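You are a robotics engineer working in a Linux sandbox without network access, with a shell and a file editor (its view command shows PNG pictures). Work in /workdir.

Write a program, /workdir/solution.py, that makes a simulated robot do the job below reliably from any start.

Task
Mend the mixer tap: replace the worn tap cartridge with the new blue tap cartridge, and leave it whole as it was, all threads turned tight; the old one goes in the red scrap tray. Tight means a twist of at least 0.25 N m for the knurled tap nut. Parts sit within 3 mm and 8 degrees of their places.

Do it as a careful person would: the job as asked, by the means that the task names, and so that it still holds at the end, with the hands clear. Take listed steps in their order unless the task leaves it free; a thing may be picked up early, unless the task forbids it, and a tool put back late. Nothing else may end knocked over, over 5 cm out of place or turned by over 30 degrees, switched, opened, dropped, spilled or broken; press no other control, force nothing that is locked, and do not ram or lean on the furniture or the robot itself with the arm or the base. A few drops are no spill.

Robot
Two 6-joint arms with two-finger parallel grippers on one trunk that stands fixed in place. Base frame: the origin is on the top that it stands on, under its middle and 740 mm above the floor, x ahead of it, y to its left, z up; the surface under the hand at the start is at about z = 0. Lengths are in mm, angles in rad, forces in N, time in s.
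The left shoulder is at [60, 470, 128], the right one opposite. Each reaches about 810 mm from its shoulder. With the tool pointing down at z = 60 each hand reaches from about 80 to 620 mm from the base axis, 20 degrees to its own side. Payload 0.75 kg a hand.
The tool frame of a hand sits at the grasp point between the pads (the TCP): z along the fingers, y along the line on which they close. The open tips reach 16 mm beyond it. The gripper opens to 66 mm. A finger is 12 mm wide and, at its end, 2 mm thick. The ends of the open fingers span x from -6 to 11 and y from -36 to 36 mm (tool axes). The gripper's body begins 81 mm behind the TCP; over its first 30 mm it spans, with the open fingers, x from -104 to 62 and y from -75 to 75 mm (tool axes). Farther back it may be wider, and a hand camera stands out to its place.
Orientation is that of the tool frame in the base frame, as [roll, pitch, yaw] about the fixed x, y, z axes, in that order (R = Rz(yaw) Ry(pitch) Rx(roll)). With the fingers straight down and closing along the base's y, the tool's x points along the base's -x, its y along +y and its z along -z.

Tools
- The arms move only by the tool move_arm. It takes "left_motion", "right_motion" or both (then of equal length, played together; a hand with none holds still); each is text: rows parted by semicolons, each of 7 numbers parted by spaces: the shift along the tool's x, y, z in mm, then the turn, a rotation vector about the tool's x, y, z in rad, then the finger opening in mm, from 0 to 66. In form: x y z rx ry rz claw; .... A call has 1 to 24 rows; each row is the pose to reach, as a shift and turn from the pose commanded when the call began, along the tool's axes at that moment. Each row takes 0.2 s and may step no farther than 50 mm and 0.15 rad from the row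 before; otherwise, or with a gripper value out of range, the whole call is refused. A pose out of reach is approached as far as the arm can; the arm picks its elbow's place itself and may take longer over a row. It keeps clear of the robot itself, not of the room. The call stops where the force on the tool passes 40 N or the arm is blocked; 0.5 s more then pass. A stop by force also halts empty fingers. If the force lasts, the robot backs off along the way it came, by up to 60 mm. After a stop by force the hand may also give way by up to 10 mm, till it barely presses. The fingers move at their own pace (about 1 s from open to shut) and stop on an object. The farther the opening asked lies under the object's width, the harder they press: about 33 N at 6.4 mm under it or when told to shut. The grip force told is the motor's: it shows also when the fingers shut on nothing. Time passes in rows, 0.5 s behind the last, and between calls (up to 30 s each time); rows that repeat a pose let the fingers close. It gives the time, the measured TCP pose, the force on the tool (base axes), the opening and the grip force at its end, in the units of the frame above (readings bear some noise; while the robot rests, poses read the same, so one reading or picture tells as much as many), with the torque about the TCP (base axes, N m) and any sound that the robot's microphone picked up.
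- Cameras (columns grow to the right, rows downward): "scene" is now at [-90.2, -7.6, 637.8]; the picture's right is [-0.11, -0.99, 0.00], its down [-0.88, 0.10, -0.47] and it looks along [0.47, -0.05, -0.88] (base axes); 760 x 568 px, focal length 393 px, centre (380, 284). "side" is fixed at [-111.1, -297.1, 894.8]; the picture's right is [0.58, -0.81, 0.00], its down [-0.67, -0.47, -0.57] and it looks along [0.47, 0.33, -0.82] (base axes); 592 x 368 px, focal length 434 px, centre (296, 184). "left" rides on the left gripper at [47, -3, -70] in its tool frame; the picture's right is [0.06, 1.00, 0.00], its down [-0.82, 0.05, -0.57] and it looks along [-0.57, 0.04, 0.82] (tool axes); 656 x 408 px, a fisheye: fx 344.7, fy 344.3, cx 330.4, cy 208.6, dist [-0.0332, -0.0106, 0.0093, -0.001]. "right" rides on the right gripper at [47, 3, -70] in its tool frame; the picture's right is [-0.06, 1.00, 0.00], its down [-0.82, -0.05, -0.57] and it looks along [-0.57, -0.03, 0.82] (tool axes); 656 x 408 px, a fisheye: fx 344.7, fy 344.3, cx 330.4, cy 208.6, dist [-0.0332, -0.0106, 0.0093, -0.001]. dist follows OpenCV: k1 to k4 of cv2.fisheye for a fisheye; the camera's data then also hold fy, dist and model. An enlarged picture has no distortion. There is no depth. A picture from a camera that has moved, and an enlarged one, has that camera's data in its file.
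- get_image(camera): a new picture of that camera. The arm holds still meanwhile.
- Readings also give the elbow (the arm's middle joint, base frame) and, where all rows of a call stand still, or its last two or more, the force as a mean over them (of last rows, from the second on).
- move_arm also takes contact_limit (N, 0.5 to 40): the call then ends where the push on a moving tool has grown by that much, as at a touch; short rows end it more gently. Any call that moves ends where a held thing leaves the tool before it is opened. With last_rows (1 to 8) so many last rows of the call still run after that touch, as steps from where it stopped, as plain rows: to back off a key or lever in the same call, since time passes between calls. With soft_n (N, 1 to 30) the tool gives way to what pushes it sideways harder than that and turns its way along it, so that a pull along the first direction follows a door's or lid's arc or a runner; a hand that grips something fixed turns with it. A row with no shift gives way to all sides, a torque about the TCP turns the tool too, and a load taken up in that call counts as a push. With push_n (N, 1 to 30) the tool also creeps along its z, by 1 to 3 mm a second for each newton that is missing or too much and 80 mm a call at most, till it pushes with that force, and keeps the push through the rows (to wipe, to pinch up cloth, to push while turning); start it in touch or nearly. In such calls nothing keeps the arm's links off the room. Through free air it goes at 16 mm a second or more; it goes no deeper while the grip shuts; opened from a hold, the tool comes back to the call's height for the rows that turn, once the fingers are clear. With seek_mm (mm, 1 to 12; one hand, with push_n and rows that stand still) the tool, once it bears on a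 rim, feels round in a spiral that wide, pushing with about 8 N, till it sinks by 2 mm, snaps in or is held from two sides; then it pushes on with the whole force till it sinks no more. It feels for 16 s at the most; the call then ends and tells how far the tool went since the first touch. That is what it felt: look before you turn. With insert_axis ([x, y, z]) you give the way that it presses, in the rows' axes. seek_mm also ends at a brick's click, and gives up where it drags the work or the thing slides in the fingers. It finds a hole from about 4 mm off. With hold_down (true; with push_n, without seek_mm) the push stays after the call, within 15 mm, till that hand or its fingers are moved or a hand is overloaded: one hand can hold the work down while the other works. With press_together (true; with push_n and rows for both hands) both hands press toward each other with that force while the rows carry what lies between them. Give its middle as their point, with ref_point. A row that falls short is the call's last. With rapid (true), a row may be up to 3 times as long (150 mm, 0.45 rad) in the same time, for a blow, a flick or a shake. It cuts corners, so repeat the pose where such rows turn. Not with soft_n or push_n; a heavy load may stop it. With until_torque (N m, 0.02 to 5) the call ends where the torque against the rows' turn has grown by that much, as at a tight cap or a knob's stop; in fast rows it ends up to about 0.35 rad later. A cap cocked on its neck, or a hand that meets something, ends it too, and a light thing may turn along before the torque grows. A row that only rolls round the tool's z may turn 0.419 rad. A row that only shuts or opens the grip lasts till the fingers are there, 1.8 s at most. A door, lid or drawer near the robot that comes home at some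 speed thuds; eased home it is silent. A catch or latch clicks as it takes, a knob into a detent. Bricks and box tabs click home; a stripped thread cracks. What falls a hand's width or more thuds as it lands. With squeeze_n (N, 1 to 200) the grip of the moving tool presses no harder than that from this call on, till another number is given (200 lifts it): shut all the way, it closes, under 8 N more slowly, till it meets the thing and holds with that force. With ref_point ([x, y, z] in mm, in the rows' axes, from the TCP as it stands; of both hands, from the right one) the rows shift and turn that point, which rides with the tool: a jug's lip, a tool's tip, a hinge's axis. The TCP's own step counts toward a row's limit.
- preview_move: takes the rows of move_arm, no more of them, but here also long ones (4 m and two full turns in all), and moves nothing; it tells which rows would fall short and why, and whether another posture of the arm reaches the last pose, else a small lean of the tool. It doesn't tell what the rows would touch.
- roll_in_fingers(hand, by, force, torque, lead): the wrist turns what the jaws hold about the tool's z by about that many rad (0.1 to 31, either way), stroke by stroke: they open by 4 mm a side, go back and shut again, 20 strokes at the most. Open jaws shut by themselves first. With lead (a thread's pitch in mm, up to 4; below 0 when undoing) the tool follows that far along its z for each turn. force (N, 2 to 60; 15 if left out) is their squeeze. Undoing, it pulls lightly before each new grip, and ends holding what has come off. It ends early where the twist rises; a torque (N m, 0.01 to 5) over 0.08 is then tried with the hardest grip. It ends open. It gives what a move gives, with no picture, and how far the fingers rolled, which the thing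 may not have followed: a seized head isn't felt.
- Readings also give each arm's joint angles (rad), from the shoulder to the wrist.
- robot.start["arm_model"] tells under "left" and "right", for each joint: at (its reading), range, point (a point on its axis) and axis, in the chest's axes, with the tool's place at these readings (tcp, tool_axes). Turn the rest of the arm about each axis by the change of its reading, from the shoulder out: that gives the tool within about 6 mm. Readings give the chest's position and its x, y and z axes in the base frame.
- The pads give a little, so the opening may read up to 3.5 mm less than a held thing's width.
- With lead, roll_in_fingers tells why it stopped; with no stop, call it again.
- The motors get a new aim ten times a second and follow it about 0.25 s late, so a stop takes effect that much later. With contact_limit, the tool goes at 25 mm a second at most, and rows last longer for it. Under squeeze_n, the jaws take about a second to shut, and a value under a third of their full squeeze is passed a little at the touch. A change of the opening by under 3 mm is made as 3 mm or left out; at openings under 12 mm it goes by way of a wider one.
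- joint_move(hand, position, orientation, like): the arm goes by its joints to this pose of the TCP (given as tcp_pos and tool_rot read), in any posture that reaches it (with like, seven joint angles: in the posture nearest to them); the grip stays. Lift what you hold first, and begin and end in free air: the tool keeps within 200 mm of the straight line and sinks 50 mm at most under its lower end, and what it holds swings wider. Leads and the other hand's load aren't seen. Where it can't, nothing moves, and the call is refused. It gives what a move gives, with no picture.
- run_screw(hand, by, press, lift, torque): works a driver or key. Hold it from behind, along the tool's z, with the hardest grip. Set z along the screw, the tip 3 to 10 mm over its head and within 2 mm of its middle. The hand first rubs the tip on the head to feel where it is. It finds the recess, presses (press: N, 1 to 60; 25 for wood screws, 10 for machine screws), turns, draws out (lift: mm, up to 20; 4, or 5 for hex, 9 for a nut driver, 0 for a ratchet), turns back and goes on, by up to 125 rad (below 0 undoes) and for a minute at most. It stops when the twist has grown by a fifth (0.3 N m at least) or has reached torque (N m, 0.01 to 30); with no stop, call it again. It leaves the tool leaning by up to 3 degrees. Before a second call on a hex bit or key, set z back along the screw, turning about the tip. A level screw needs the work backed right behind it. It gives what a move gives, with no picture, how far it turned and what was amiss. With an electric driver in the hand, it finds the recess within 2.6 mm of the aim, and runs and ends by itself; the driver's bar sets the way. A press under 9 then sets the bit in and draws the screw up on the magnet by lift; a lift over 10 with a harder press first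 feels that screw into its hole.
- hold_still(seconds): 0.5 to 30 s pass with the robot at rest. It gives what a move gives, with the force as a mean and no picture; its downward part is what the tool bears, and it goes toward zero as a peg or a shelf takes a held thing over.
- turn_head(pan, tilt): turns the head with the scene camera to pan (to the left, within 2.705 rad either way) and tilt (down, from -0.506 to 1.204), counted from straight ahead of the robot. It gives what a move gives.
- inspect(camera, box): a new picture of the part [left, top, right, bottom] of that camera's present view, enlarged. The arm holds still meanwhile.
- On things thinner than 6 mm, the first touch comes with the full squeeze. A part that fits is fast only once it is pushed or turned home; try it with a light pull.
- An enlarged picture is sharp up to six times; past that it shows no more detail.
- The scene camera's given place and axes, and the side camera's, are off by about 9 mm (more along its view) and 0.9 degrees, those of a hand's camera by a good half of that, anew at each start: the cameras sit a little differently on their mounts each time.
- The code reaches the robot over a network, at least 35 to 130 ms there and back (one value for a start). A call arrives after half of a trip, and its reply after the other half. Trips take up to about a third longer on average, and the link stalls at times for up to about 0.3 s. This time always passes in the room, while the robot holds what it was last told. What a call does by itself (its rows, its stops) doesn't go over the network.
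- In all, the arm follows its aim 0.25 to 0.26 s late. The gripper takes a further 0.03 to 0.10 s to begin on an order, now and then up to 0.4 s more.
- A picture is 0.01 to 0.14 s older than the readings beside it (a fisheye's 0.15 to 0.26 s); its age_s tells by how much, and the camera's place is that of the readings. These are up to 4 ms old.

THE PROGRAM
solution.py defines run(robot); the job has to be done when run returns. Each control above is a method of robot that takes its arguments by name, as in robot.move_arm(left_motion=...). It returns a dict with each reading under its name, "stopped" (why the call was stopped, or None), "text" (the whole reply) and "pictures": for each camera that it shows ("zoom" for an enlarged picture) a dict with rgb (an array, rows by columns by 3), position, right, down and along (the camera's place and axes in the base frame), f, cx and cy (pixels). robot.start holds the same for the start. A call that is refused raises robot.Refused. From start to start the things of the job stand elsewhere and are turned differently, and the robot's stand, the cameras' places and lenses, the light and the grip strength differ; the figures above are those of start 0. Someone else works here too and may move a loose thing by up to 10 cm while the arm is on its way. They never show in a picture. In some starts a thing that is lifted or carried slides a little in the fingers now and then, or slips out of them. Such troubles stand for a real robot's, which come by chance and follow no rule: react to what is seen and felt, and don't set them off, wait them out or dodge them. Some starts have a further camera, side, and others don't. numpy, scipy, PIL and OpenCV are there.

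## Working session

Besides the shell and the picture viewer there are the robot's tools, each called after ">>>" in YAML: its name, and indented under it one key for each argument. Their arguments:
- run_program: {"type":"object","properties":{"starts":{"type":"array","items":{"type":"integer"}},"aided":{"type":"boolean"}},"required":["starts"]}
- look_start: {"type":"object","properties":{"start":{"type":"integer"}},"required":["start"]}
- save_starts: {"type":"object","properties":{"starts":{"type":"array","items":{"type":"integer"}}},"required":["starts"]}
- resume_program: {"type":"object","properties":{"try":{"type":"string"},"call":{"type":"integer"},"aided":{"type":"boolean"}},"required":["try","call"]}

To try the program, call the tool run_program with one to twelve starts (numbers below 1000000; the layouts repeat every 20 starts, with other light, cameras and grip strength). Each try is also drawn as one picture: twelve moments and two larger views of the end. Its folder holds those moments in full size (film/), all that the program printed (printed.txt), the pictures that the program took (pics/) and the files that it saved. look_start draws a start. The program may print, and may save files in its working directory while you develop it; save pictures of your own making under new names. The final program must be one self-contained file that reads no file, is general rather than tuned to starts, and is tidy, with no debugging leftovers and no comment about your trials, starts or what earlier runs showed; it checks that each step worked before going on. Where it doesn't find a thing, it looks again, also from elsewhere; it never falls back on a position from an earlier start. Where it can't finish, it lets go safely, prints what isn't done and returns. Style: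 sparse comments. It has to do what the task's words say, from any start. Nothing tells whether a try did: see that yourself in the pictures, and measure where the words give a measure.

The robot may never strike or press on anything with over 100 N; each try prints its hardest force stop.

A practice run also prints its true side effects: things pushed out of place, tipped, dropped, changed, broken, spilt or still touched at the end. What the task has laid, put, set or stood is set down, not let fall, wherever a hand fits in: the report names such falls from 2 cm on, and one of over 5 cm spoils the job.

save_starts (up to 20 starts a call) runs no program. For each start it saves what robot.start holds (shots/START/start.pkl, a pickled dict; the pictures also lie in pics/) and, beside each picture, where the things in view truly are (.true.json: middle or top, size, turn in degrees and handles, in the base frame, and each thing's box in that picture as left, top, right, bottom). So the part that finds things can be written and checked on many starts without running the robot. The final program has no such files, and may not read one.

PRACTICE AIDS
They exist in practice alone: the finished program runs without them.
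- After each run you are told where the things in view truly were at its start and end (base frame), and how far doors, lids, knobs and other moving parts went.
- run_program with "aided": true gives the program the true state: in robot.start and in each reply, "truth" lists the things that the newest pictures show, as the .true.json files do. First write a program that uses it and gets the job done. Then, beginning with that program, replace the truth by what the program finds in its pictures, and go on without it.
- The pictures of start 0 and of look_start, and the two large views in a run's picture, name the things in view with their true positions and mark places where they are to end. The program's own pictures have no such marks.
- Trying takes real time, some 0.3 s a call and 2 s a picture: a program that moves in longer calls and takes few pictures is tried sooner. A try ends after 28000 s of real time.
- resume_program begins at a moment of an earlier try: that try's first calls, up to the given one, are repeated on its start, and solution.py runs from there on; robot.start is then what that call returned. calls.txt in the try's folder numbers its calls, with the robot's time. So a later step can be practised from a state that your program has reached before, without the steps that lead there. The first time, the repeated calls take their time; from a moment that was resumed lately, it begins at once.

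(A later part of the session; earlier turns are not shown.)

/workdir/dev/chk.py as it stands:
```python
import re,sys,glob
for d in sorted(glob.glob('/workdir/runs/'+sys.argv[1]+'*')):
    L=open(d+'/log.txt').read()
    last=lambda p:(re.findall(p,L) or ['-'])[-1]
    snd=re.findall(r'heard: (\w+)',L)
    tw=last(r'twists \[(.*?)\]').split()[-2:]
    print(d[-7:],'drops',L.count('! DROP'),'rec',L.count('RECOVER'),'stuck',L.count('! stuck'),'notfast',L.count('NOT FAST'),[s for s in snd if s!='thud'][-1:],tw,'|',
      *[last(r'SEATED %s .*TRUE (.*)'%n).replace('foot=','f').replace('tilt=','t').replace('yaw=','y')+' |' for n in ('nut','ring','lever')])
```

```bash
cd /workdir && cat dev/ev.sh dev/lg.sh; python dev/chk.py 029; for s in 50 68 62; do echo == $s; N=60 W=230 dev/ev.sh 029_start$s; done
```

```text
#!/bin/bash
# only the troubles of a run
W=${W:-165} /workdir/dev/odd.sh $1 | sed 's/  > \(TAK\|PUT\|SCR\) [a-z]*\( cartridge\)\?//g' | grep -v '^$' | grep -v "^ twists\|^ grasp\|stuck" | head -${N:-30}
#!/bin/bash
# compact log: dev/lg.sh RUN [from] [to] ; ALL=1 shows every call
f=$(ls -d /workdir/runs/$1* | head -1)/log.txt
sed -n "/${2:-.}/,/${3:-ZZZZ}/p" $f | sed 's/  */ /g; s/np.float64//g; s/array//g; s/\[ /[/g; s/the commanded pose is now the measured one//; s/(right hand)//' | if [ -n "$ALL" ]; then cat; else grep -v "^ #[0-9]* pic" | grep -v "^ #.* T=\[[^a-zA-Z]*$"; fi | cut -c1-${W:-300}
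start50 drops 5 rec 11 stuck 0 notfast 0 ['pop'] ['0.34', '0.47'] | c=0 0 130 f117 y-103 t0 | c=0 0 148 f144 y120 t0 | c=-190 -60 10 f0 y-4 t180 |
start58 drops 1 rec 0 stuck 0 notfast 0 ['snap'] ['0.36', '0.48'] | c=0 0 130 f117 y-97 t0 | c=0 0 148 f144 y0 t0 | c=-34 0 178 f167 y0 t0 |
start59 drops 2 rec 0 stuck 1 notfast 0 ['snap'] ['0.44', '0.51'] | c=0 0 130 f117 y-99 t0 | c=0 1 148 f144 y0 t0 | c=-35 0 178 f167 y0 t0 |
start60 drops 3 rec 3 stuck 2 notfast 0 ['snap'] ['0.42', '0.52'] | c=0 0 130 f117 y-77 t0 | c=1 1 148 f144 y0 t0 | c=-34 0 178 f167 y0 t0 |
start61 drops 5 rec 4 stuck 0 notfast 0 ['snap'] ['0.36', '0.47'] | c=0 0 130 f117 y-76 t0 | c=0 0 148 f144 y-2 t0 | c=-34 0 178 f167 y0 t0 |
start62 drops 2 rec 1 stuck 4 notfast 0 ['snap'] ['0.43', '0.47'] | c=0 0 130 f117 y-118 t0 | c=0 -1 148 f144 y1 t0 | c=-34 -1 178 f167 y1 t0 |
start63 drops 2 rec 1 stuck 0 notfast 0 ['snap'] ['0.24', '0.49'] | c=0 0 130 f117 y-15 t0 | c=0 1 148 f144 y-1 t0 | c=-34 0 178 f167 y0 t0 |
start64 drops 3 rec 2 stuck 0 notfast 0 ['snap'] ['0.42', '0.53'] | c=0 0 130 f117 y-85 t0 | c=0 0 148 f144 y0 t0 | c=-35 0 178 f167 y0 t0 |
start65 drops 2 rec 1 stuck 0 notfast 0 ['snap'] ['0.41', '0.49'] | c=0 0 130 f117 y-76 t0 | c=0 1 148 f144 y0 t0 | c=-34 0 178 f167 y0 t0 |
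start66 drops 2 rec 2 stuck 0 notfast 0 ['snap'] ['0.32', '0.45'] | c=0 0 130 f117 y-79 t0 | c=1 0 148 f144 y0 t0 | c=-34 0 178 f167 y0 t0 |
start67 drops 3 rec 3 stuck 4 notfast 0 ['snap'] ['0.42', '0.53'] | c=0 0 130 f117 y-84 t0 | c=0 1 148 f144 y0 t0 | c=-34 0 178 f167 y0 t0 |
start68 drops 3 rec 9 stuck 0 notfast 0 ['pop'] ['-'] | c=0 0 135 f121 y-69 t0 | - | - |
== 50
 ! DROP ring [112.9 -202.6 233.5 | -0.2 -0.1 -180.0] 0.07
 #95 t=117.5 r 21 [-111.15 -202.69 -20.12 0. 0.07 0. 19. ] p=[316.6, -304.9, 236.0] w=19.1 heard: thud
 ! RECOVER ring the ring slipped out of the fingers [114.4 -200.1 234.0 | -4.4 1.6 -180.0]
 search ring [290.04 -313.48 20. ] 0.02 0.83 0.27 [299.7 -320.3 0.0 | 0.0 0.0 -1.0] TRUE c=303 -319 5 foot=0 yaw=0 tilt=0
 in hand ring [5.6 -0.1 0.8 | -18.0 -0.0 0.0] 0.7 at [100.7 -199.4 24.1 | 0.7 0.7 -120.2] TRUE c=104 -202 30 foot=26 yaw=0 tilt=1 [0.7]
 ! DROP worn cartridge [-49.5 252.1 116.9 | -0.6 1.6 -179.8] -0.06
 ! RECOVER worn cartridge the worn cartridge slipped out of the fingers [87.4 -296.7 296.3 | -1.0 1.6 -179.2]
 search worn cartridge [150.65 77.89 20. ] 0.02 0.16 0.61 [143.4 109.7 0.0 | 0.0 0.0 -62.4] TRUE c=158 72 14 foot=-9 yaw=119 tilt=90
 search worn cartridge [192.53 -162.3 20. ] 0.02 0.00 0.00 [164.9 -159.7 18.0 | 0.0 0.0 174.1] TRUE c=158 72 14 foot=-9 yaw=119 tilt=90
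 search worn cartridge [192.53 -162.3 20. ] 0.15 -0.05 -0.05 [167.5 -140.2 11.9 | -0.5 -24.9 131.3] TRUE c=158 72 14 foot=-9 yaw=119 tilt=90
 in hand worn cartridge [17.1 -0.0 44.3 | -39.9 0.0 180.0] 0.38 at [-59.0 220.9 27.9 | 27.4 -50.3 -11.9] TRUE c=-42 184 27 foot=4 yaw=118 tilt=89 [0.32, 0.26, 0.24]
 search worn cartridge [138.72 49.69 20. ] 0.02 0.84 0.17 [128.2 46.7 0.0 | 0.0 0.0 -47.3] TRUE c=124 46 40 foot=0 yaw=-45 tilt=0
 ! DROP blue cartridge [-84.6 -153.8 97.0 | -1.3 -1.3 63.6] 0.15
 ! RECOVER blue cartridge the blue cartridge slipped out of the fingers [-84.8 -154.3 94.4 | 2.5 6.1 63.8]
 search blue cartridge [114.28 -249.2 20. ] 0.02 0.83 0.17 [113.5 -260.5 0.0 | 0.0 0.0 -118.7] TRUE c=117 -260 40 foot=0 yaw=-116 tilt=0
 ! DROP dome [68.6 -165.6 310.3 | -0.7 -0.2 179.4] -0.0
 #558 t=737.9 r 18 [56.98 128.19 -240.07 0. -0.01 0. 45. ] p=[266.7, -271.0, 315.1] w=45.3 heard: thud
 ! RECOVER dome the dome slipped out of the fingers [65.2 -166.5 312.9 | 0.1 -0.1 180.0]
 search dome [261.85 -294.6 20. ] 0.02 0.57 0.20 0.35 [259.8 -292.6 0.0 | 0.0 0.0 -1.0] TRUE c=264 -293 31 foot=0 yaw=-1 tilt=0
 search dome [284.12 -309.94 20. ] 0.02 0.59 0.21 0.39 [260.0 -292.8 0.0 | 0.0 0.0 -1.0] TRUE c=264 -293 31 foot=0 yaw=-1 tilt=0
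 in hand dome [25.4 -0.2 9.4 | -29.7 -0.0 0.0] 0.73 at [63.8 -174.0 25.5 | 1.3 1.6 -90.0] TRUE c=67 -176 57 foot=26 yaw=0 tilt=0 [0.43, 0.73]
 #588 t=776.1 r 18 [-88.07 48.06 -78.06 0.46 -0.12 -0.97 45. ] p=[315.3, -384.3, 100.0] w=45.1 stopped in row 18 (right hand): the held thing left the tool; 
 ! RECOVER dome the dome slipped out of the fingers [113.5 -278.6 98.6 | -18.6 12.0 149.9]
 search dome [321.39 -380.85 20. ] 0.02 0.70 0.27 0.45 [321.7 -378.7 0.0 | 0.0 0.0 -1.0] TRUE c=328 -378 31 foot=0 yaw=47 tilt=0
 on table dome [318.4 -389.5 -4.9 | 0.0 0.1 -31.0] 0.0 TRUE c=390 -374 31 foot=0 yaw=48 tilt=0
 search dome [384.29 -375.81 20. ] 0.02 0.67 0.26 0.43 [383.9 -375.6 0.0 | 0.0 0.0 -1.0] TRUE c=390 -374 31 foot=0 yaw=48 tilt=0
 in hand dome [15.1 -0.1 3.8 | -17.4 0.1 -0.0] 0.74 at [186.0 -252.8 21.3 | 2.1 0.8 -119.7] TRUE c=189 -257 53 foot=22 yaw=48 tilt=1 [0.74]
 #706 t=909.1 r 13 [-170.8 80.96 -148.73 -0.02 0.19 -0.01 20. ] p=[134.7, -148.3, 224.3] w=20.0 stopped in row 9 (right hand): the held thing left the tool; 
 ! RECOVER lever the lever slipped out of the fingers [-66.6 -45.7 222.1 | 6.6 -1.9 177.8]
 SEATED lever [-1.9 -6.3 -1.4 | -0.1 -0.0 -3.7] 0.39 TRUE c=-190 -60 10 foot=0 yaw=-4 tilt=180
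 search lever [191.76 -162.04 20. ] 0.02 0.00 0.00 0.00 0.00 0.00 [164.9 -164.6 18.0 | 0.0 0.0 174.7] TRUE c=7 -177 10 foot=0 yaw=-4 tilt=180
 search lever [191.76 -162.04 20. ] 0.15 -0.05 -0.05 -0.05 -0.05 -0.05 [153.5 -145.0 15.2 | -0.5 -24.9 154.3] TRUE c=7 -177 10 foot=0 yaw=-4 tilt=180
 search lever [102.2 -264.54 20. ] 0.02 0.00 0.00 0.00 0.00 0.00 [133.3 -240.5 0.0 | 0.0 0.0 53.2] TRUE c=7 -177 10 foot=0 yaw=-4 tilt=180
 search lever [-1.4 -170.91 20. ] 0.02 0.37 0.28 0.68 0.21 0.24 [-27.9 -169.4 0.0 | 0.0 0.0 -5.2] TRUE c=7 -177 10 foot=0 yaw=-4 tilt=180
 in hand lever [-1.4 -0.0 18.4 | 0.2 -0.2 179.8] 0.7 at [-219.9 -63.4 43.4 | 1.8 -1.6 175.5] TRUE c=-188 -64 33 foot=21 yaw=-4 tilt=179 [0.7]
 ! DROP lever [-143.8 -80.7 107.3 | -0.3 0.4 -52.2] 0.31
 #740 t=1009.9 r 13 [6.58 -14.3 19.82 -0. 0.31 -0.48 20. ] p=[57.7, -184.2, 111.7] w=19.6 heard: thud
 ! RECOVER lever the lever slipped out of the fingers [-143.2 -82.7 109.7 | 6.4 -15.2 -51.4]
 search lever [88.3 -174.16 20. ] 0.02 0.20 0.49 0.20 0.50 0.61 [101.3 -171.3 0.0 | 0.0 0.0 -42.7] TRUE c=64 -153 15 foot=-4 yaw=49 tilt=90
 search lever [59.29 -154.57 20. ] 0.02 0.26 0.47 0.32 0.55 0.70 [95.5 -166.0 0.0 | 0.0 0.0 -42.8] TRUE c=64 -153 15 foot=-4 yaw=49 tilt=90
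 on table lever [96.3 -166.5 3.8 | -1.0 -0.7 -43.1] 0.53 TRUE c=64 -153 15 foot=-4 yaw=49 tilt=90
 in hand lever [84.4 15.1 3.8 | -1.1 -57.3 -1.1] 0.46 at [-93.3 -73.7 33.1 | -39.2 -41.8 -43.2] TRUE c=-132 -50 38 foot=18 yaw=60 tilt=91 [0.44, 0.46, 0.35]
 in hand lever [84.4 15.1 3.8 | -1.1 -57.3 -1.1] 0.38 at [-135.9 -81.6 46.4 | -0.5 -57.3 -0.6] TRUE c=-181 -88 47 foot=27 yaw=-115 tilt=92 [0.37, 0.31, 0.33]
 in hand lever [-1.8 -10.4 8.1 | -0.0 57.3 -179.6] 0.62 at [-141.2 -85.9 45.1 | 1.1 -57.3 1.0] TRUE c=-182 -95 43 foot=24 yaw=102 tilt=91 [0.62]
 #815 t=1131.9 r 18 [-59.53 68.81 26.73 1.06 0.07 1.16 46. ] p=[5.9, -132.8, 122.3] w=46.4 right hand out of reach, approached as far as the arm can: row 16 (row 16: the arm would meet the robot's body; short by 6.0 mm and 0.017 ra
 ! travel 17 rad)
 #816 t=1132.7 r 2 [13.45 3.29 15.21 0.02 -0.01 0.03 46. ] p=[5.8, -132.7, 122.3] w=46.4 right hand out of reach, approached as far as the arm can: row 1 (row 1: the arm would meet the robot's body; short by 21.0 mm and 0.035 rad)
 ! travel 35 rad)
 ! RECOVER lever the right arm was stopped on its way [-194.3 -31.1 120.7 | 27.0 -25.8 136.8]
 #819 t=1135.6 r 1 [-6.57 -0.05 -7.58 0. -0. 0. 36.5 ] p=[5.7, -132.5, 122.4] w=36.3 right hand out of reach, approached as far as the arm can: row 1 (row 1: the arm would meet the robot's body; short by 8.0 mm and 0.0 rad)
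 #820 t=1136.4 r 13 [-155.03 155.51 8.49 -0.27 0.67 -0.73 36.5 ] p=[5.7, -132.5, 122.5] w=36.3 right hand out of reach, approached as far as the arm can: row 1 (row 1: the arm would meet the robot's body; short by 7.0 mm and 0.035 
 ! travel 35 rad)
 #821 t=1137.2 r 16 [-154.97 155.51 8.56 -0.27 0.67 -0.73 36.5 ] p=[5.6, -132.4, 122.5] w=36.3 right hand out of reach, approached as far as the arm can: row 1 (row 1: the arm would meet the robot's body; short by 10.0 mm and 0.0 r
 ! travel .0 rad)
 ! RECOVER lever the right arm was stopped on its way [-194.5 -30.8 120.9 | 26.9 -25.8 136.6]
 #824 t=1139.9 r 1 [-6.57 -0.05 -7.58 0. -0. 0. 36.5 ] p=[5.7, -132.4, 122.6] w=36.3 right hand out of reach, approached as far as the arm can: row 1 (row 1: the arm would meet the robot's body; short by 10.0 mm and 0.0 rad)
 #825 t=1140.8 r 13 [-154.96 155.44 8.69 -0.27 0.67 -0.73 36.5 ] p=[5.6, -132.4, 122.7] w=36.3 right hand out of reach, approached as far as the arm can: row 1 (row 1: the arm would meet the robot's body; short by 7.0 mm and 0.035 
 ! travel .035 rad)
 #826 t=1141.6 r 16 [-154.95 155.51 8.81 -0.27 0.67 -0.73 36.5 ] p=[5.6, -132.3, 122.7] w=36.3 right hand out of reach, approached as far as the arm can: row 1 (row 1: the arm would meet the robot's body; short by 10.0 mm and 0.0 r
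 ! travel 0.0 rad)
== 68
 ! DROP lever [-19.8 -84.9 190.8 | 9.8 -1.1 178.3] -0.19
 #43 t=49.6 r 14 [22.68 -86.82 18.25 0.02 -0.33 0.04 20. ] p=[243.6, -142.4, 196.6] w=20.3 heard: thud
 ! RECOVER lever the lever slipped out of the fingers [-17.0 -90.1 191.5 | 20.6 -0.7 177.7]
 search lever [228.46 -271.85 20. ] 0.02 0.57 0.14 0.39 0.22 0.23 [217.3 -248.8 0.0 | 0.0 0.0 112.7] TRUE c=230 -283 7 foot=-13 yaw=112 tilt=11
 search lever [31.36 -575.46 20. ] 0.02 0.11 0.13 0.13 0.10 0.08 [45.5 -532.7 0.0 | 0.0 0.0 -72.5] TRUE c=230 -283 7 foot=-13 yaw=112 tilt=11
 search lever [74.36 -604.08 20. ] 0.02 0.11 0.11 0.10 0.19 0.14 [73.5 -663.4 0.0 | 0.0 0.0 -78.7] TRUE c=230 -283 7 foot=-13 yaw=112 tilt=11
 in hand lever [5.8 -0.2 0.7 | -14.1 -0.0 0.1] 0.61 at [-10.5 -194.5 22.5 | 3.7 -6.6 111.7] TRUE c=6 -227 28 foot=9 yaw=112 tilt=10 [0.61]
 ! DROP ring [14.8 -124.5 30.7 | -1.1 -0.2 -177.7] -0.0
 ! RECOVER ring the ring slipped out of the fingers [33.4 -127.9 49.0 | 0.8 1.5 179.9]
 search ring [249.19 -182.36 20. ] 0.02 0.71 0.28 [258.6 -186.4 0.0 | 0.0 0.0 0.8] TRUE c=257 -187 5 foot=0 yaw=1 tilt=0
 on table ring [257.5 -178.2 2.4 | -0.1 0.1 0.8] 0.0 TRUE c=311 -196 5 foot=0 yaw=1 tilt=0
 search ring [302.4 -190.05 20. ] 0.02 0.73 0.26 [313.9 -194.6 0.0 | 0.0 0.0 0.8] TRUE c=311 -196 5 foot=0 yaw=1 tilt=0
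 in hand ring [5.7 -0.0 -1.5 | -14.2 -0.0 -0.0] 0.63 at [85.9 -141.4 16.0 | -2.6 0.5 -179.7] TRUE c=89 -140 23 foot=17 yaw=1 tilt=2 [0.63]
 ! DROP nut [0.1 -0.8 192.6 | -0.6 -0.7 179.7] 0.0
 ! RECOVER nut the nut slipped out of the fingers [-1.1 0.2 191.4 | -0.6 -0.7 180.0]
 SEATED nut [0.1 0.2 4.7 | 0.3 0.1 -0.0] 0.76 TRUE c=0 0 135 foot=121 yaw=-69 tilt=0
 on table worn cartridge [153.5 82.3 3.7 | 5.8 0.9 4.7] 0.31 TRUE c=123 64 40 foot=0 yaw=0 tilt=0
 search worn cartridge [134.61 67.15 20. ] 0.02 0.77 0.24 [124.3 63.2 0.0 | 0.0 0.0 179.5] TRUE c=123 64 40 foot=0 yaw=0 tilt=0
 on table worn cartridge [143.6 64.4 13.5 | 0.2 -0.5 169.0] 0.0 TRUE c=123 64 40 foot=0 yaw=0 tilt=0
 search worn cartridge [134.84 67.03 20. ] 0.02 0.80 0.24 [124.3 63.1 0.0 | 0.0 0.0 -179.3] TRUE c=123 64 40 foot=0 yaw=0 tilt=0
 on table worn cartridge [132.5 70.1 3.8 | -0.3 0.7 -166.1] 0.0 TRUE c=123 64 40 foot=0 yaw=0 tilt=0
 search worn cartridge [134.36 66.89 20. ] 0.02 0.74 0.23 [124.5 63.1 0.0 | 0.0 0.0 178.0] TRUE c=123 64 40 foot=0 yaw=0 tilt=0
 on table worn cartridge [149.1 60.7 -15.0 | 0.4 -0.5 -138.6] 0.0 TRUE c=123 64 40 foot=0 yaw=0 tilt=0
 search worn cartridge [134.82 67.11 20. ] 0.02 0.79 0.23 [124.4 63.2 0.0 | 0.0 0.0 -178.5] TRUE c=123 64 40 foot=0 yaw=0 tilt=0
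 on table worn cartridge [142.7 65.3 17.1 | 0.6 -0.4 163.3] 0.0 TRUE c=123 64 40 foot=0 yaw=0 tilt=0
 search worn cartridge [134.35 66.97 20. ] 0.02 0.72 0.22 [124.5 63.0 0.0 | 0.0 0.0 -91.2] TRUE c=123 64 40 foot=0 yaw=0 tilt=0
 on table worn cartridge [155.1 81.3 -9.1 | 0.4 -1.6 -115.4] 0.2 TRUE c=123 64 40 foot=0 yaw=0 tilt=0
 search worn cartridge [134.13 67.02 20. ] 0.02 0.73 0.21 [124.5 63.1 0.0 | 0.0 0.0 -88.9] TRUE c=123 64 40 foot=0 yaw=0 tilt=0
 on table worn cartridge [147.8 52.0 8.7 | 1.0 -1.1 -58.3] 0.0 TRUE c=123 64 40 foot=0 yaw=0 tilt=0
 search worn cartridge [134.82 67.11 20. ] 0.02 0.78 0.24 [124.3 63.2 0.0 | 0.0 0.0 -178.5] TRUE c=123 64 40 foot=0 yaw=0 tilt=0
 on table worn cartridge [152.5 90.7 -4.0 | 1.8 -1.9 -144.5] 0.29 TRUE c=123 64 40 foot=0 yaw=0 tilt=0
 search worn cartridge [134.35 66.97 20. ] 0.02 0.72 0.21 [124.5 63.0 0.0 | 0.0 0.0 -91.3] TRUE c=123 64 40 foot=0 yaw=0 tilt=0
 on table worn cartridge [153.5 81.3 -1.1 | 1.3 -1.6 -115.2] 0.29 TRUE c=123 64 40 foot=0 yaw=0 tilt=0
 search worn cartridge [134.82 67.11 20. ] 0.02 0.77 0.24 [124.3 63.2 0.0 | 0.0 0.0 -178.5] TRUE c=123 64 40 foot=0 yaw=0 tilt=0
 on table worn cartridge [145.2 89.8 -22.8 | -1.8 0.0 -159.3] 0.26 TRUE c=123 64 40 foot=0 yaw=0 tilt=0
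 ! RECOVER worn cartridge the worn cartridge could not be picked up [52.1 -354.2 294.9 | -0.4 1.0 178.8]
 SEATED worn cartridge [18.6 -0.6 -5.4 | -29.5 0.7 19.2] 0.47 TRUE c=-97 124 40 foot=0 yaw=0 tilt=0
 search worn cartridge [134.61 67.15 20. ] 0.02 0.76 0.22 [124.3 63.2 0.0 | 0.0 0.0 -178.2] TRUE c=123 64 40 foot=0 yaw=0 tilt=0
 on table worn cartridge [107.8 83.2 5.2 | 0.3 0.4 173.4] 0.0 TRUE c=123 64 40 foot=0 yaw=0 tilt=0
 search worn cartridge [134.69 67.19 20. ] 0.02 0.78 0.25 [124.3 63.2 0.0 | 0.0 0.0 -178.3] TRUE c=123 64 40 foot=0 yaw=0 tilt=0
 on table worn cartridge [147.4 61.9 13.9 | 2.8 -0.2 162.2] 0.0 TRUE c=123 64 40 foot=0 yaw=0 tilt=0
 search worn cartridge [134.84 67.03 20. ] 0.02 0.78 0.23 [124.4 63.2 0.0 | 0.0 0.0 -178.0] TRUE c=123 64 40 foot=0 yaw=0 tilt=0
 on table worn cartridge [145.4 59.3 22.3 | 0.3 -0.4 175.1] 0.0 TRUE c=123 64 40 foot=0 yaw=0 tilt=0
 search worn cartridge [134.84 67.03 20. ] 0.02 0.79 0.23 [124.4 63.1 0.0 | 0.0 0.0 -178.5] TRUE c=123 64 40 foot=0 yaw=0 tilt=0
 on table worn cartridge [148.3 91.8 -12.4 | -0.2 -2.3 173.0] 0.28 TRUE c=123 64 40 foot=0 yaw=0 tilt=0
 search worn cartridge [134.84 67.03 20. ] 0.02 0.77 0.23 [124.3 63.2 0.0 | 0.0 0.0 -178.5] TRUE c=123 64 40 foot=0 yaw=0 tilt=0
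 on table worn cartridge [157.0 83.2 -10.3 | -0.1 0.6 177.0] 0.36 TRUE c=123 64 40 foot=0 yaw=0 tilt=0
 ! RECOVER worn cartridge the worn cartridge could not be picked up [54.5 -348.4 294.4 | -1.0 0.3 179.4]
 SEATED worn cartridge [-5.9 -1.9 7.6 | 0.0 -0.0 8.3] 0.46 TRUE c=-97 124 40 foot=0 yaw=0 tilt=0
 search worn cartridge [134.36 66.89 20. ] 0.02 0.75 0.24 [124.5 63.2 0.0 | 0.0 0.0 -180.0] TRUE c=123 64 40 foot=0 yaw=0 tilt=0
 ! RECOVER worn cartridge the worn cartridge could not be picked up [54.0 -349.9 294.0 | -1.0 0.6 179.2]
 ! RECOVER worn cartridge the worn cartridge could not be picked up [52.5 -350.4 304.2 | -0.4 0.7 179.2]
 ! RECOVER worn cartridge the worn cartridge could not be picked up [51.7 -351.1 315.0 | -0.6 0.6 178.9]
 ! RECOVER worn cartridge the worn cartridge could not be picked up [51.3 -350.7 325.0 | -0.6 0.6 179.0]
== 62
 ! DROP lever [-40.1 -25.7 221.3 | 5.5 -1.2 178.1] -0.0
 ! RECOVER lever the lever slipped out of the fingers [-42.7 -23.5 224.8 | 5.9 -0.6 178.1]
 SEATED lever [-3.0 4.7 1.6 | 0.2 -0.1 2.7] 0.41 TRUE c=-124 -132 7 foot=-13 yaw=-28 tilt=11
 search lever [194.61 -162.46 20. ] 0.02 0.00 0.00 0.00 0.00 0.00 [230.3 -150.8 18.0 | 0.0 0.0 -24.3] TRUE c=72 -248 7 foot=-13 yaw=-28 tilt=11
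 search lever [194.61 -162.46 20. ] 0.15 -0.05 -0.05 -0.05 -0.05 -0.05 [148.8 -148.4 11.5 | -0.0 -12.5 143.5] TRUE c=72 -248 7 foot=-13 yaw=-28 tilt=11
 search lever [176.06 -208.83 20. ] 0.02 0.00 0.00 0.00 0.00 0.00 [126.9 -240.7 0.0 | 0.0 0.0 -169.8] TRUE c=72 -248 7 foot=-13 yaw=-28 tilt=11
 search lever [176.06 -208.83 20. ] 0.15 -0.05 -0.05 -0.05 -0.05 -0.05 [120.0 -238.0 2.0 | 0.4 -11.7 -132.9] TRUE c=72 -248 7 foot=-13 yaw=-28 tilt=11
 search lever [105.7 -265.27 20. ] 0.02 0.38 0.19 0.30 0.23 0.26 [117.0 -274.9 0.0 | 0.0 0.0 -28.8] TRUE c=72 -248 7 foot=-13 yaw=-28 tilt=11
 search lever [86.03 -257.44 20. ] 0.02 0.67 0.19 0.53 0.34 0.33 [101.6 -263.4 0.0 | 0.0 0.0 -28.5] TRUE c=72 -248 7 foot=-13 yaw=-28 tilt=11
 on table blue cartridge [157.0 -219.2 17.1 | -0.0 -0.0 -72.7] 0.0 TRUE c=228 -322 15 foot=-7 yaw=93 tilt=90
 search blue cartridge [177.16 -217.77 20. ] 0.02 0.00 0.00 [163.3 -218.5 0.0 | 0.0 0.0 -66.7] TRUE c=228 -322 15 foot=-7 yaw=93 tilt=90
 search blue cartridge [177.16 -217.77 20. ] 0.15 -0.05 -0.05 [165.8 -197.3 10.0 | -0.1 -24.9 -151.8] TRUE c=228 -322 15 foot=-7 yaw=93 tilt=90
 search blue cartridge [221.78 -301.25 20. ] 0.02 0.13 0.54 [224.3 -283.5 0.0 | 0.0 0.0 -86.4] TRUE c=228 -322 15 foot=-7 yaw=93 tilt=90
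 search blue cartridge [96.89 -204.08 20. ] 0.02 0.00 0.00 [96.7 -220.3 0.0 | 0.0 0.0 48.7] TRUE c=228 -322 15 foot=-7 yaw=93 tilt=90
 search blue cartridge [96.89 -204.08 20. ] 0.15 -0.05 -0.05 [112.1 -215.4 16.5 | -25.4 -0.6 -34.0] TRUE c=228 -322 15 foot=-7 yaw=93 tilt=90
 search blue cartridge [52.3 -236.92 20. ] 0.02 0.00 0.00 [42.0 -235.5 0.0 | 0.0 0.0 -176.7] TRUE c=228 -322 15 foot=-7 yaw=93 tilt=90
 in hand blue cartridge [17.1 -0.0 44.3 | -39.9 0.0 180.0] 0.38 at [31.1 -164.8 41.4 | 1.0 -57.3 -179.8] TRUE c=29 -207 40 foot=18 yaw=93 tilt=90 [0.26, 0.15, 0.15]
 in hand blue cartridge [17.1 0.0 44.3 | -39.9 0.0 180.0] 0.38 at [0.4 -139.5 26.8 | -1.3 -0.0 135.1] TRUE c=-3 -141 66 foot=26 yaw=23 tilt=1 [0.25, 0.26, 0.23]
 search blue cartridge [186.57 -254.82 20. ] 0.02 0.83 0.13 [192.0 -257.2 0.0 | 0.0 0.0 24.2] TRUE c=190 -257 40 foot=0 yaw=23 tilt=0
 ! DROP dome [-91.5 -135.1 77.0 | 0.2 -0.4 -180.0] 0.0
 in hand dome [0.9 1.5 -22.4 | -0.0 -1.6 -0.0] 0.67 at [-93.1 -139.7 -1.5 | -0.0 0.1 0.1] TRUE c=-95 -137 31 foot=0 yaw=3 tilt=0 [0.18, 0.67]
```

```bash
cd /workdir && dev/lg.sh 029_start68 . "TAKE OFF" | cut -c1-220 | head -20; echo ...; ALL=1 W=250 dev/lg.sh 029_start68 "SCRAP" | head -60
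```

```text
tap candidates [((0.53), '[220.5 -59.8 7.4 | 2.1 0.5 0.8]'), ((0.02), '[241.9 -72.9 -34.5 | 2.1 0.7 90.7]'), ((0.2), '[220.5 -59.8 7.4 | 2.1 0.5 -179.2]'), ((0.06), '[241.9 -72.9 -34.5 | 2.1 0.7 -89.3]')]
search blue cartridge [203.57 -312.55 20. ] 0.02 0.78 0.14 [208.6 -316.8 0.0 | 0.0 0.0 162.3] TRUE c=202 -316 40 foot=0 yaw=-15 tilt=0
 sight jump [-38.15 -6.04 0.33] tool [-55.0 -6.5 281.2 | 2.3 -2.1 -3.2]
TAKE OFF lever
 sight jump [0.46 0.18 0.3 ] tool [3.3 1.5 220.4 | 0.1 -0.3 -0.0]
 sight jump [0.65 -1.34 1.68] tool [3.6 -0.9 193.4 | 0.2 0.7 0.0]
 #38 t=43.0 r 7 [-1.14 -1.22 -26.95 -0. 0. 0.01 20. ] p=[258.0, -54.4, 208.4] w=31.1 g=28.9 F=[-0.8, -1.5, -4.3] T=[0.15, -0.06, 0.01] heard: pop
 sight jump [0.08 1.37 -2.16] tool [1.5 0.9 214.4 | -0.4 -0.9 0.1]
 in hand lever [1.7 -0.4 0.5 | 2.5 0.2 -0.3] 0.62 at [1.3 0.8 198.0 | 2.1 -0.6 -0.2] TRUE c=-34 1 210 foot=199 yaw=0 tilt=1 [0.62]
 spot [196.0 -228.0 0.0 | 0.0 0.0 0.8] 102.03527901634668
! DROP lever [-19.8 -84.9 190.8 | 9.8 -1.1 178.3] -0.19
 #43 t=49.6 r 14 [22.68 -86.82 18.25 0.02 -0.33 0.04 20. ] p=[243.6, -142.4, 196.6] w=20.3 g=0.1 F=[0.6, 3.1, 0.0] T=[-0.03, -0.04, -0.01] heard: thud
! RECOVER lever the lever slipped out of the fingers [-17.0 -90.1 191.5 | 20.6 -0.7 177.7]
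search lever [228.46 -271.85 20. ] 0.02 0.57 0.14 0.39 0.22 0.23 [217.3 -248.8 0.0 | 0.0 0.0 112.7] TRUE c=230 -283 7 foot=-13 yaw=112 tilt=11
search lever [31.36 -575.46 20. ] 0.02 0.11 0.13 0.13 0.10 0.08 [45.5 -532.7 0.0 | 0.0 0.0 -72.5] TRUE c=230 -283 7 foot=-13 yaw=112 tilt=11
search lever [74.36 -604.08 20. ] 0.02 0.11 0.11 0.10 0.19 0.14 [73.5 -663.4 0.0 | 0.0 0.0 -78.7] TRUE c=230 -283 7 foot=-13 yaw=112 tilt=11
 grasp right [-6.0 0.0 0.5 | 16.9 0.0 0.0] 0 0 46.0
 on table lever [214.6 -250.1 0.7 | -0.2 -0.0 112.4] 0.67 TRUE c=230 -283 7 foot=-13 yaw=112 tilt=11
 on table lever [216.5 -250.8 -0.4 | -0.2 0.2 112.4] 0.7 TRUE c=230 -283 7 foot=-13 yaw=112 tilt=11
 on table lever [216.6 -250.4 -0.4 | -0.4 0.3 112.5] 0.58 TRUE c=230 -283 7 foot=-13 yaw=112 tilt=11
...
SCRAP worn cartridge
 #323 t=432.1 r 16 [-256.34 44.19 -144.92 -0. 0.01 0.04 30. ] p=[258.2, -57.0, 219.6] w=29.7 g=0.0 F=[-1.7, -2.7, -0.9] T=[-0.22, 0.05, 0.03] 
 #324 t=432.9 r 1 [-1.19 3.32 6.96 0.02 -0.01 -0.01 30. ] p=[259.9, -54.9, 210.7] w=29.7 g=0.0 F=[-3.1, -5.9, -1.9] T=[-0.05, 0.06, 0.0] 
 #325 pic {'camera': 'right', 'box': [110, 0, 550, 240]}
 sight jump [0.02 -0.34 2.14] tool [3.0 -1.4 212.6 | 0.3 -0.1 -0.1]
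 #326 t=434.0 r 2 [1.06 2.42 18.38 0. -0.01 -0.01 30. ] p=[262.0, -51.0, 196.3] w=29.7 g=0.1 F=[0.5, 0.4, 2.2] T=[-0.14, 0.09, 0.0] 
 #327 t=434.8 r 1 [3.36 -1.94 11.13 0.01 0. -0.01 30. ] p=[258.7, -53.1, 181.8] w=29.7 g=0.0 F=[0.7, 2.6, 2.6] T=[-0.16, 0.16, -0.01] 
 #328 t=435.5 r 1 [-0.47 -0.54 2.73 -0.01 0. 0. 30. ] p=[258.1, -53.6, 175.7] w=29.7 g=0.1 F=[2.1, 4.9, 2.3] T=[-0.21, 0.04, -0.03] 
 #329 pic {'camera': 'right', 'box': [110, 0, 550, 240]}
 sight jump [0.01 0.45 -0.83] tool [1.3 0.6 176.6 | 0.0 0.8 0.4]
 #330 t=436.5 r 1 [-1.09 -0.64 1.85 -0.01 -0. 0.01 30. ] p=[259.4, -53.3, 171.2] w=29.7 g=0.1 F=[2.5, 6.0, 1.0] T=[-0.19, 0.06, 0.01] 
 #331 t=437.8 r 2 [0. 0. 0. 0. 0. 0. 0.] p=[259.7, -53.4, 170.1] w=7.0 g=28.8 F=[3.2, 6.7, 0.5] T=[-0.14, 0.01, 0.0] 
 #332 t=439.8 r 7 [-1. -1.7 -29.93 0. 0. 0.01 0. ] p=[259.3, -55.1, 197.5] w=7.0 g=28.7 F=[-0.3, 0.9, -3.8] T=[0.15, -0.06, -0.01] 
 #333 t=440.9 r 3 [-0.55 -0.04 -15.44 -0.01 -0.01 0. 0. ] p=[260.4, -52.7, 210.7] w=7.0 g=29.1 F=[0.0, 1.3, -3.3] T=[0.18, -0.1, 0.04] 
 #334 pic {'camera': 'right', 'box': [110, 0, 550, 240]}
 sight jump [-0.2 -0.18 -1.13] tool [3.4 1.2 210.7 | 0.1 -0.1 -0.1]
 in hand worn cartridge [0.7 0.2 1.1 | -0.6 -0.3 -0.7] 0.7 at [1.5 1.5 139.8 | -0.5 -0.4 -0.8] TRUE c=-1 1 181 foot=141 yaw=-1 tilt=1 [0.7]
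 #335 t=442.0 r 1 [0.92 -1.03 -2.21 0.01 0.01 -0.01 0. ] p=[259.2, -54.3, 215.8] w=7.0 g=29.0 F=[-1.0, 0.1, -3.4] T=[0.1, -0.12, -0.02] 
 #336 pic {'camera': 'scene'}
 spot [128.0 64.0 0.0 | 0.0 0.0 0.8] 369.558583633336
 #337 t=445.4 r 12 [85.18 139.21 113.05 -0.01 -0.01 -0. 0. ] p=[165.6, 71.6, 104.9] w=7.0 g=28.4 F=[0.5, 0.4, 2.6] T=[-0.15, 0.07, 0.02] 
 #338 pic {'camera': 'right', 'box': [110, 0, 550, 240]}
 in hand worn cartridge [1.0 0.2 1.0 | -1.0 -0.3 -0.6] 0.7 at [-89.7 128.1 34.8 | -1.1 -1.1 -0.1] TRUE c=-96 126 75 foot=35 yaw=0 tilt=1 [0.7]
 #339 t=446.7 r 2 [0.45 -1.37 14.95 0.02 0.02 -0. 0. ] p=[165.6, 69.4, 91.1] w=7.0 g=29.0 F=[0.8, 0.8, 2.2] T=[-0.18, -0.04, 0.01] 
 #340 t=447.4 r 1 [-0.16 0.65 8.1 0. 0.01 0. 0. ] p=[166.3, 69.7, 82.1] w=7.0 g=29.4 F=[-0.7, -0.7, 0.8] T=[-0.21, 0.01, -0.01] 
 #341 t=448.2 r 1 [0.35 0.21 3.03 -0. -0. 0. 0. ] p=[166.2, 70.0, 80.1] w=7.0 g=29.1 F=[-1.1, 0.3, 1.3] T=[-0.16, -0.04, 0.0] 
 #342 t=448.9 r 1 [0.34 -0.11 3.08 -0. -0. 0. 0. ] p=[166.1, 70.2, 75.9] w=7.0 g=28.5 F=[0.0, 0.8, 1.3] T=[-0.2, 0.0, 0.0] 
 #343 t=450.5 r 5 [0. 0. 0. 0. 0. 0. 0.] {'push_n': 4, 'insert_axis': ([0.03, 0.05, 1. ])} p=[166.2, 71.3, 69.8] w=7.0 g=29.1 F=[0.8, 4.9, 13.4] T=[-0.32, 0.07, -0.01] 
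 #344 t=452.0 r 5 [0. 0. 0. 0. 0. 0. 0.] {'push_n': 4, 'insert_axis': ([0.04, 0.04, 1. ])} p=[166.2, 70.8, 69.8] w=7.0 g=29.1 F=[-1.1, -1.5, 1.4] T=[0.23, -0.05, 0.05] 
 down [128.1 65.6 -0.1 | 0.1 -0.3 0.3] TRUE c=124 64 40 foot=0 yaw=0 tilt=1
 #345 t=453.4 r 2 [0. 0. 0. 0. 0. 0. 30.] p=[166.1, 69.9, 69.7] w=30.1 g=0.1 F=[-0.4, -5.3, -0.4] T=[0.18, -0.03, 0.0] 
 #346 t=455.3 r 7 [-2.44 -1.23 -47.47 -0. -0. 0.01 30. ] p=[166.4, 70.0, 112.5] w=30.1 g=0.0 F=[-2.7, -9.7, -1.7] T=[0.16, 0.01, -0.01] 
 #347 t=460.3 r 21 [-110.82 -497.79 -159.21 0.01 0.05 0.03 30. ] p=[312.5, -410.3, 296.6] w=30.1 g=0.1 F=[-0.6, 0.2, -3.6] T=[0.01, -0.21, 0.0] 
 #348 pic {'left_motion': '9.6044 -21.5262 -105.7012 -0.0000 -0.0003 -0.0003 66.0000; 18.9660 -43.2449 -91.4009 0.0000 -0.0006 -0.0006 66.0000; 28.3281 -64.9613 -77.1051 0.0001 -0.0008 -0.0009 66.0000; 37.6904 -86.6778 -62.8089 0.0001 -0.0010 -0.0012
 grasp left [0.0 0.0 0.0 | 0.0 0.0 0.0] 0 0 30
 #349 t=464.4 l 17 [149.94 -347.38 164.45 0. -0. -0.01 30. ] p=[134.0, 67.3, 129.9] w=30.1 g=0.2 F=[-0.7, 5.6, -1.2] T=[0.13, 0.08, 0.0] 
 #350 t=465.1 l 1 [3.36 -1.54 -6.47 0.02 0.01 0. 30. ] p=[132.2, 64.6, 132.0] w=30.1 g=0.1 F=[0.0, 0.9, -1.8] T=[-0.06, -0.02, 0.01] 
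 #351 pic {'camera': 'left', 'box': [110, 0, 550, 240]}
 on table worn cartridge [153.5 82.3 3.7 | 5.8 0.9 4.7] 0.31 TRUE c=123 64 40 foot=0 yaw=0 tilt=0
 #352 t=467.1 l 2 [0. 0. 0. 0. 0. 0. 30.] p=[131.8, 64.4, 132.3] w=30.1 g=0.0 F=[0.4, -1.1, -1.4] T=[0.12, -0.06, -0.02] 
 #353 t=469.1 l 7 [-0.32 0.13 -39.7 -0. -0. -0. 30. ] p=[129.6, 63.3, 166.3] w=30.1 g=0.0 F=[0.3, -1.2, -2.6] T=[-0.15, -0.09, -0.01] 
 #354 t=473.1 l 17 [-152.74 348.14 -127.14 0.02 0. 0.01 30. ] p=[277.4, 413.6, 300.3] w=30.1 g=0.1 F=[-2.8, 0.2, -3.7] T=[0.02, -0.13, 0.05] 
 #355 t=474.1 r turn_head {'pan': -0.25, 'tilt': 1.1} p=[312.6, -410.3, 298.5] w=30.1 g=0.1 F=[-0.3, 0.7, -0.2] T=[-0.02, -0.08, 0.01] 
 #356 t=475.2 r hold_still {'seconds': 0.5} p=[312.6, -410.3, 298.6] w=30.1 g=0.2 F=[-0.6, 0.3, -0.8] T=[-0.01, -0.07, -0.03] 
 #357 pic {'camera': 'scene'}
 #358 pic {'camera': 'scene', 'box': [236, 295, 358, 386]}
search worn cartridge [134.61 67.15 20. ] 0.02 0.77 0.24 [124.3 63.2 0.0 | 0.0 0.0 179.5] TRUE c=123 64 40 foot=0 yaw=0 tilt=0
 #359 t=482.5 r turn_head {'pan': -0.25, 'tilt': 1.1} p=[312.5, -410.4, 299.0] w=30.1 g=0.0 F=[-0.1, 1.1, -0.9] T=[-0.03, -0.04, -0.02] 
 #360 pic {'left_motion': '10.9403 -25.1266 -104.9085 -0.0024 0.0015 0.0976 30.0000; 20.4380 -46.7047 -89.8757 -0.0048 0.0028 0.1955 30.0000; 29.9361 -68.2798 -74.8477 -0.0072 0.0041 0.2934 30.0000; 39.4344 -89.8552 -59.8195 -0.0096 0.0054 0.3916 30.
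 grasp left [0.0 0.0 0.0 | 0.0 0.0 90.0] 0 0 30
 #361 t=486.9 l 17 [152.76 -347.13 176.19 -0.03 0.01 1.58 30. ] p=[127.8, 63.8, 135.0] w=30.1 g=0.0 F=[-1.0, 5.8, -0.7] T=[0.1, 0.02, 0.0] 
 #362 t=487.7 l 1 [-2.49 -2.78 -1.1 0.01 -0.01 -0. 30. ] p=[124.8, 62.1, 135.2] w=30.1 g=0.2 F=[0.1, 4.2, -1.4] T=[0.14, -0.03, -0.04] 
 #363 pic {'camera': 'left', 'box': [110, 0, 550, 240]}
 on table worn cartridge [143.6 64.4 13.5 | 0.2 -0.5 169.0] 0.0 TRUE c=123 64 40 foot=0 yaw=0 tilt=0
 #364 t=489.3 l 2 [0. 0. 0. 0. 0. 0. 30.] p=[124.6, 61.3, 135.3] w=30.1 g=0.0 F=[-0.7, 4.5, -0.5] T=[0.15, -0.02, -0.02] 
 #365 t=491.3 l 7 [0.74 0.19 -39.89 0. 0. -0. 30. ] p=[124.5, 60.1, 166.2] w=30.1 g=0.0 F=[1.0, 0.3, -2.5] T=[-0.14, -0.07, -0.01] 
 #366 t=495.3 l 17 [354.54 152.41 -124.83 0.02 -0.01 -1.58 30. ] p=[278.5, 414.4, 296.5] w=30.1 g=0.0 F=[-2.8, 0.7, -3.2] T=[-0.02, -0.12, 0.06] 
 #367 t=496.3 r turn_head {'pan': -0.25, 'tilt': 1.1} p=[312.3, -410.5, 299.4] w=30.1 g=0.0 F=[0.9, -0.4, 0.0] T=[-0.04, -0.03, 0.03] 
 #368 t=497.4 r hold_still {'seconds': 0.5} p=[312.3, -410.5, 299.5] w=30.1 g=0.0 F=[0.1, 0.4, 0.6] T=[-0.01, -0.04, -0.02] 
 #369 pic {'camera': 'scene'}
```

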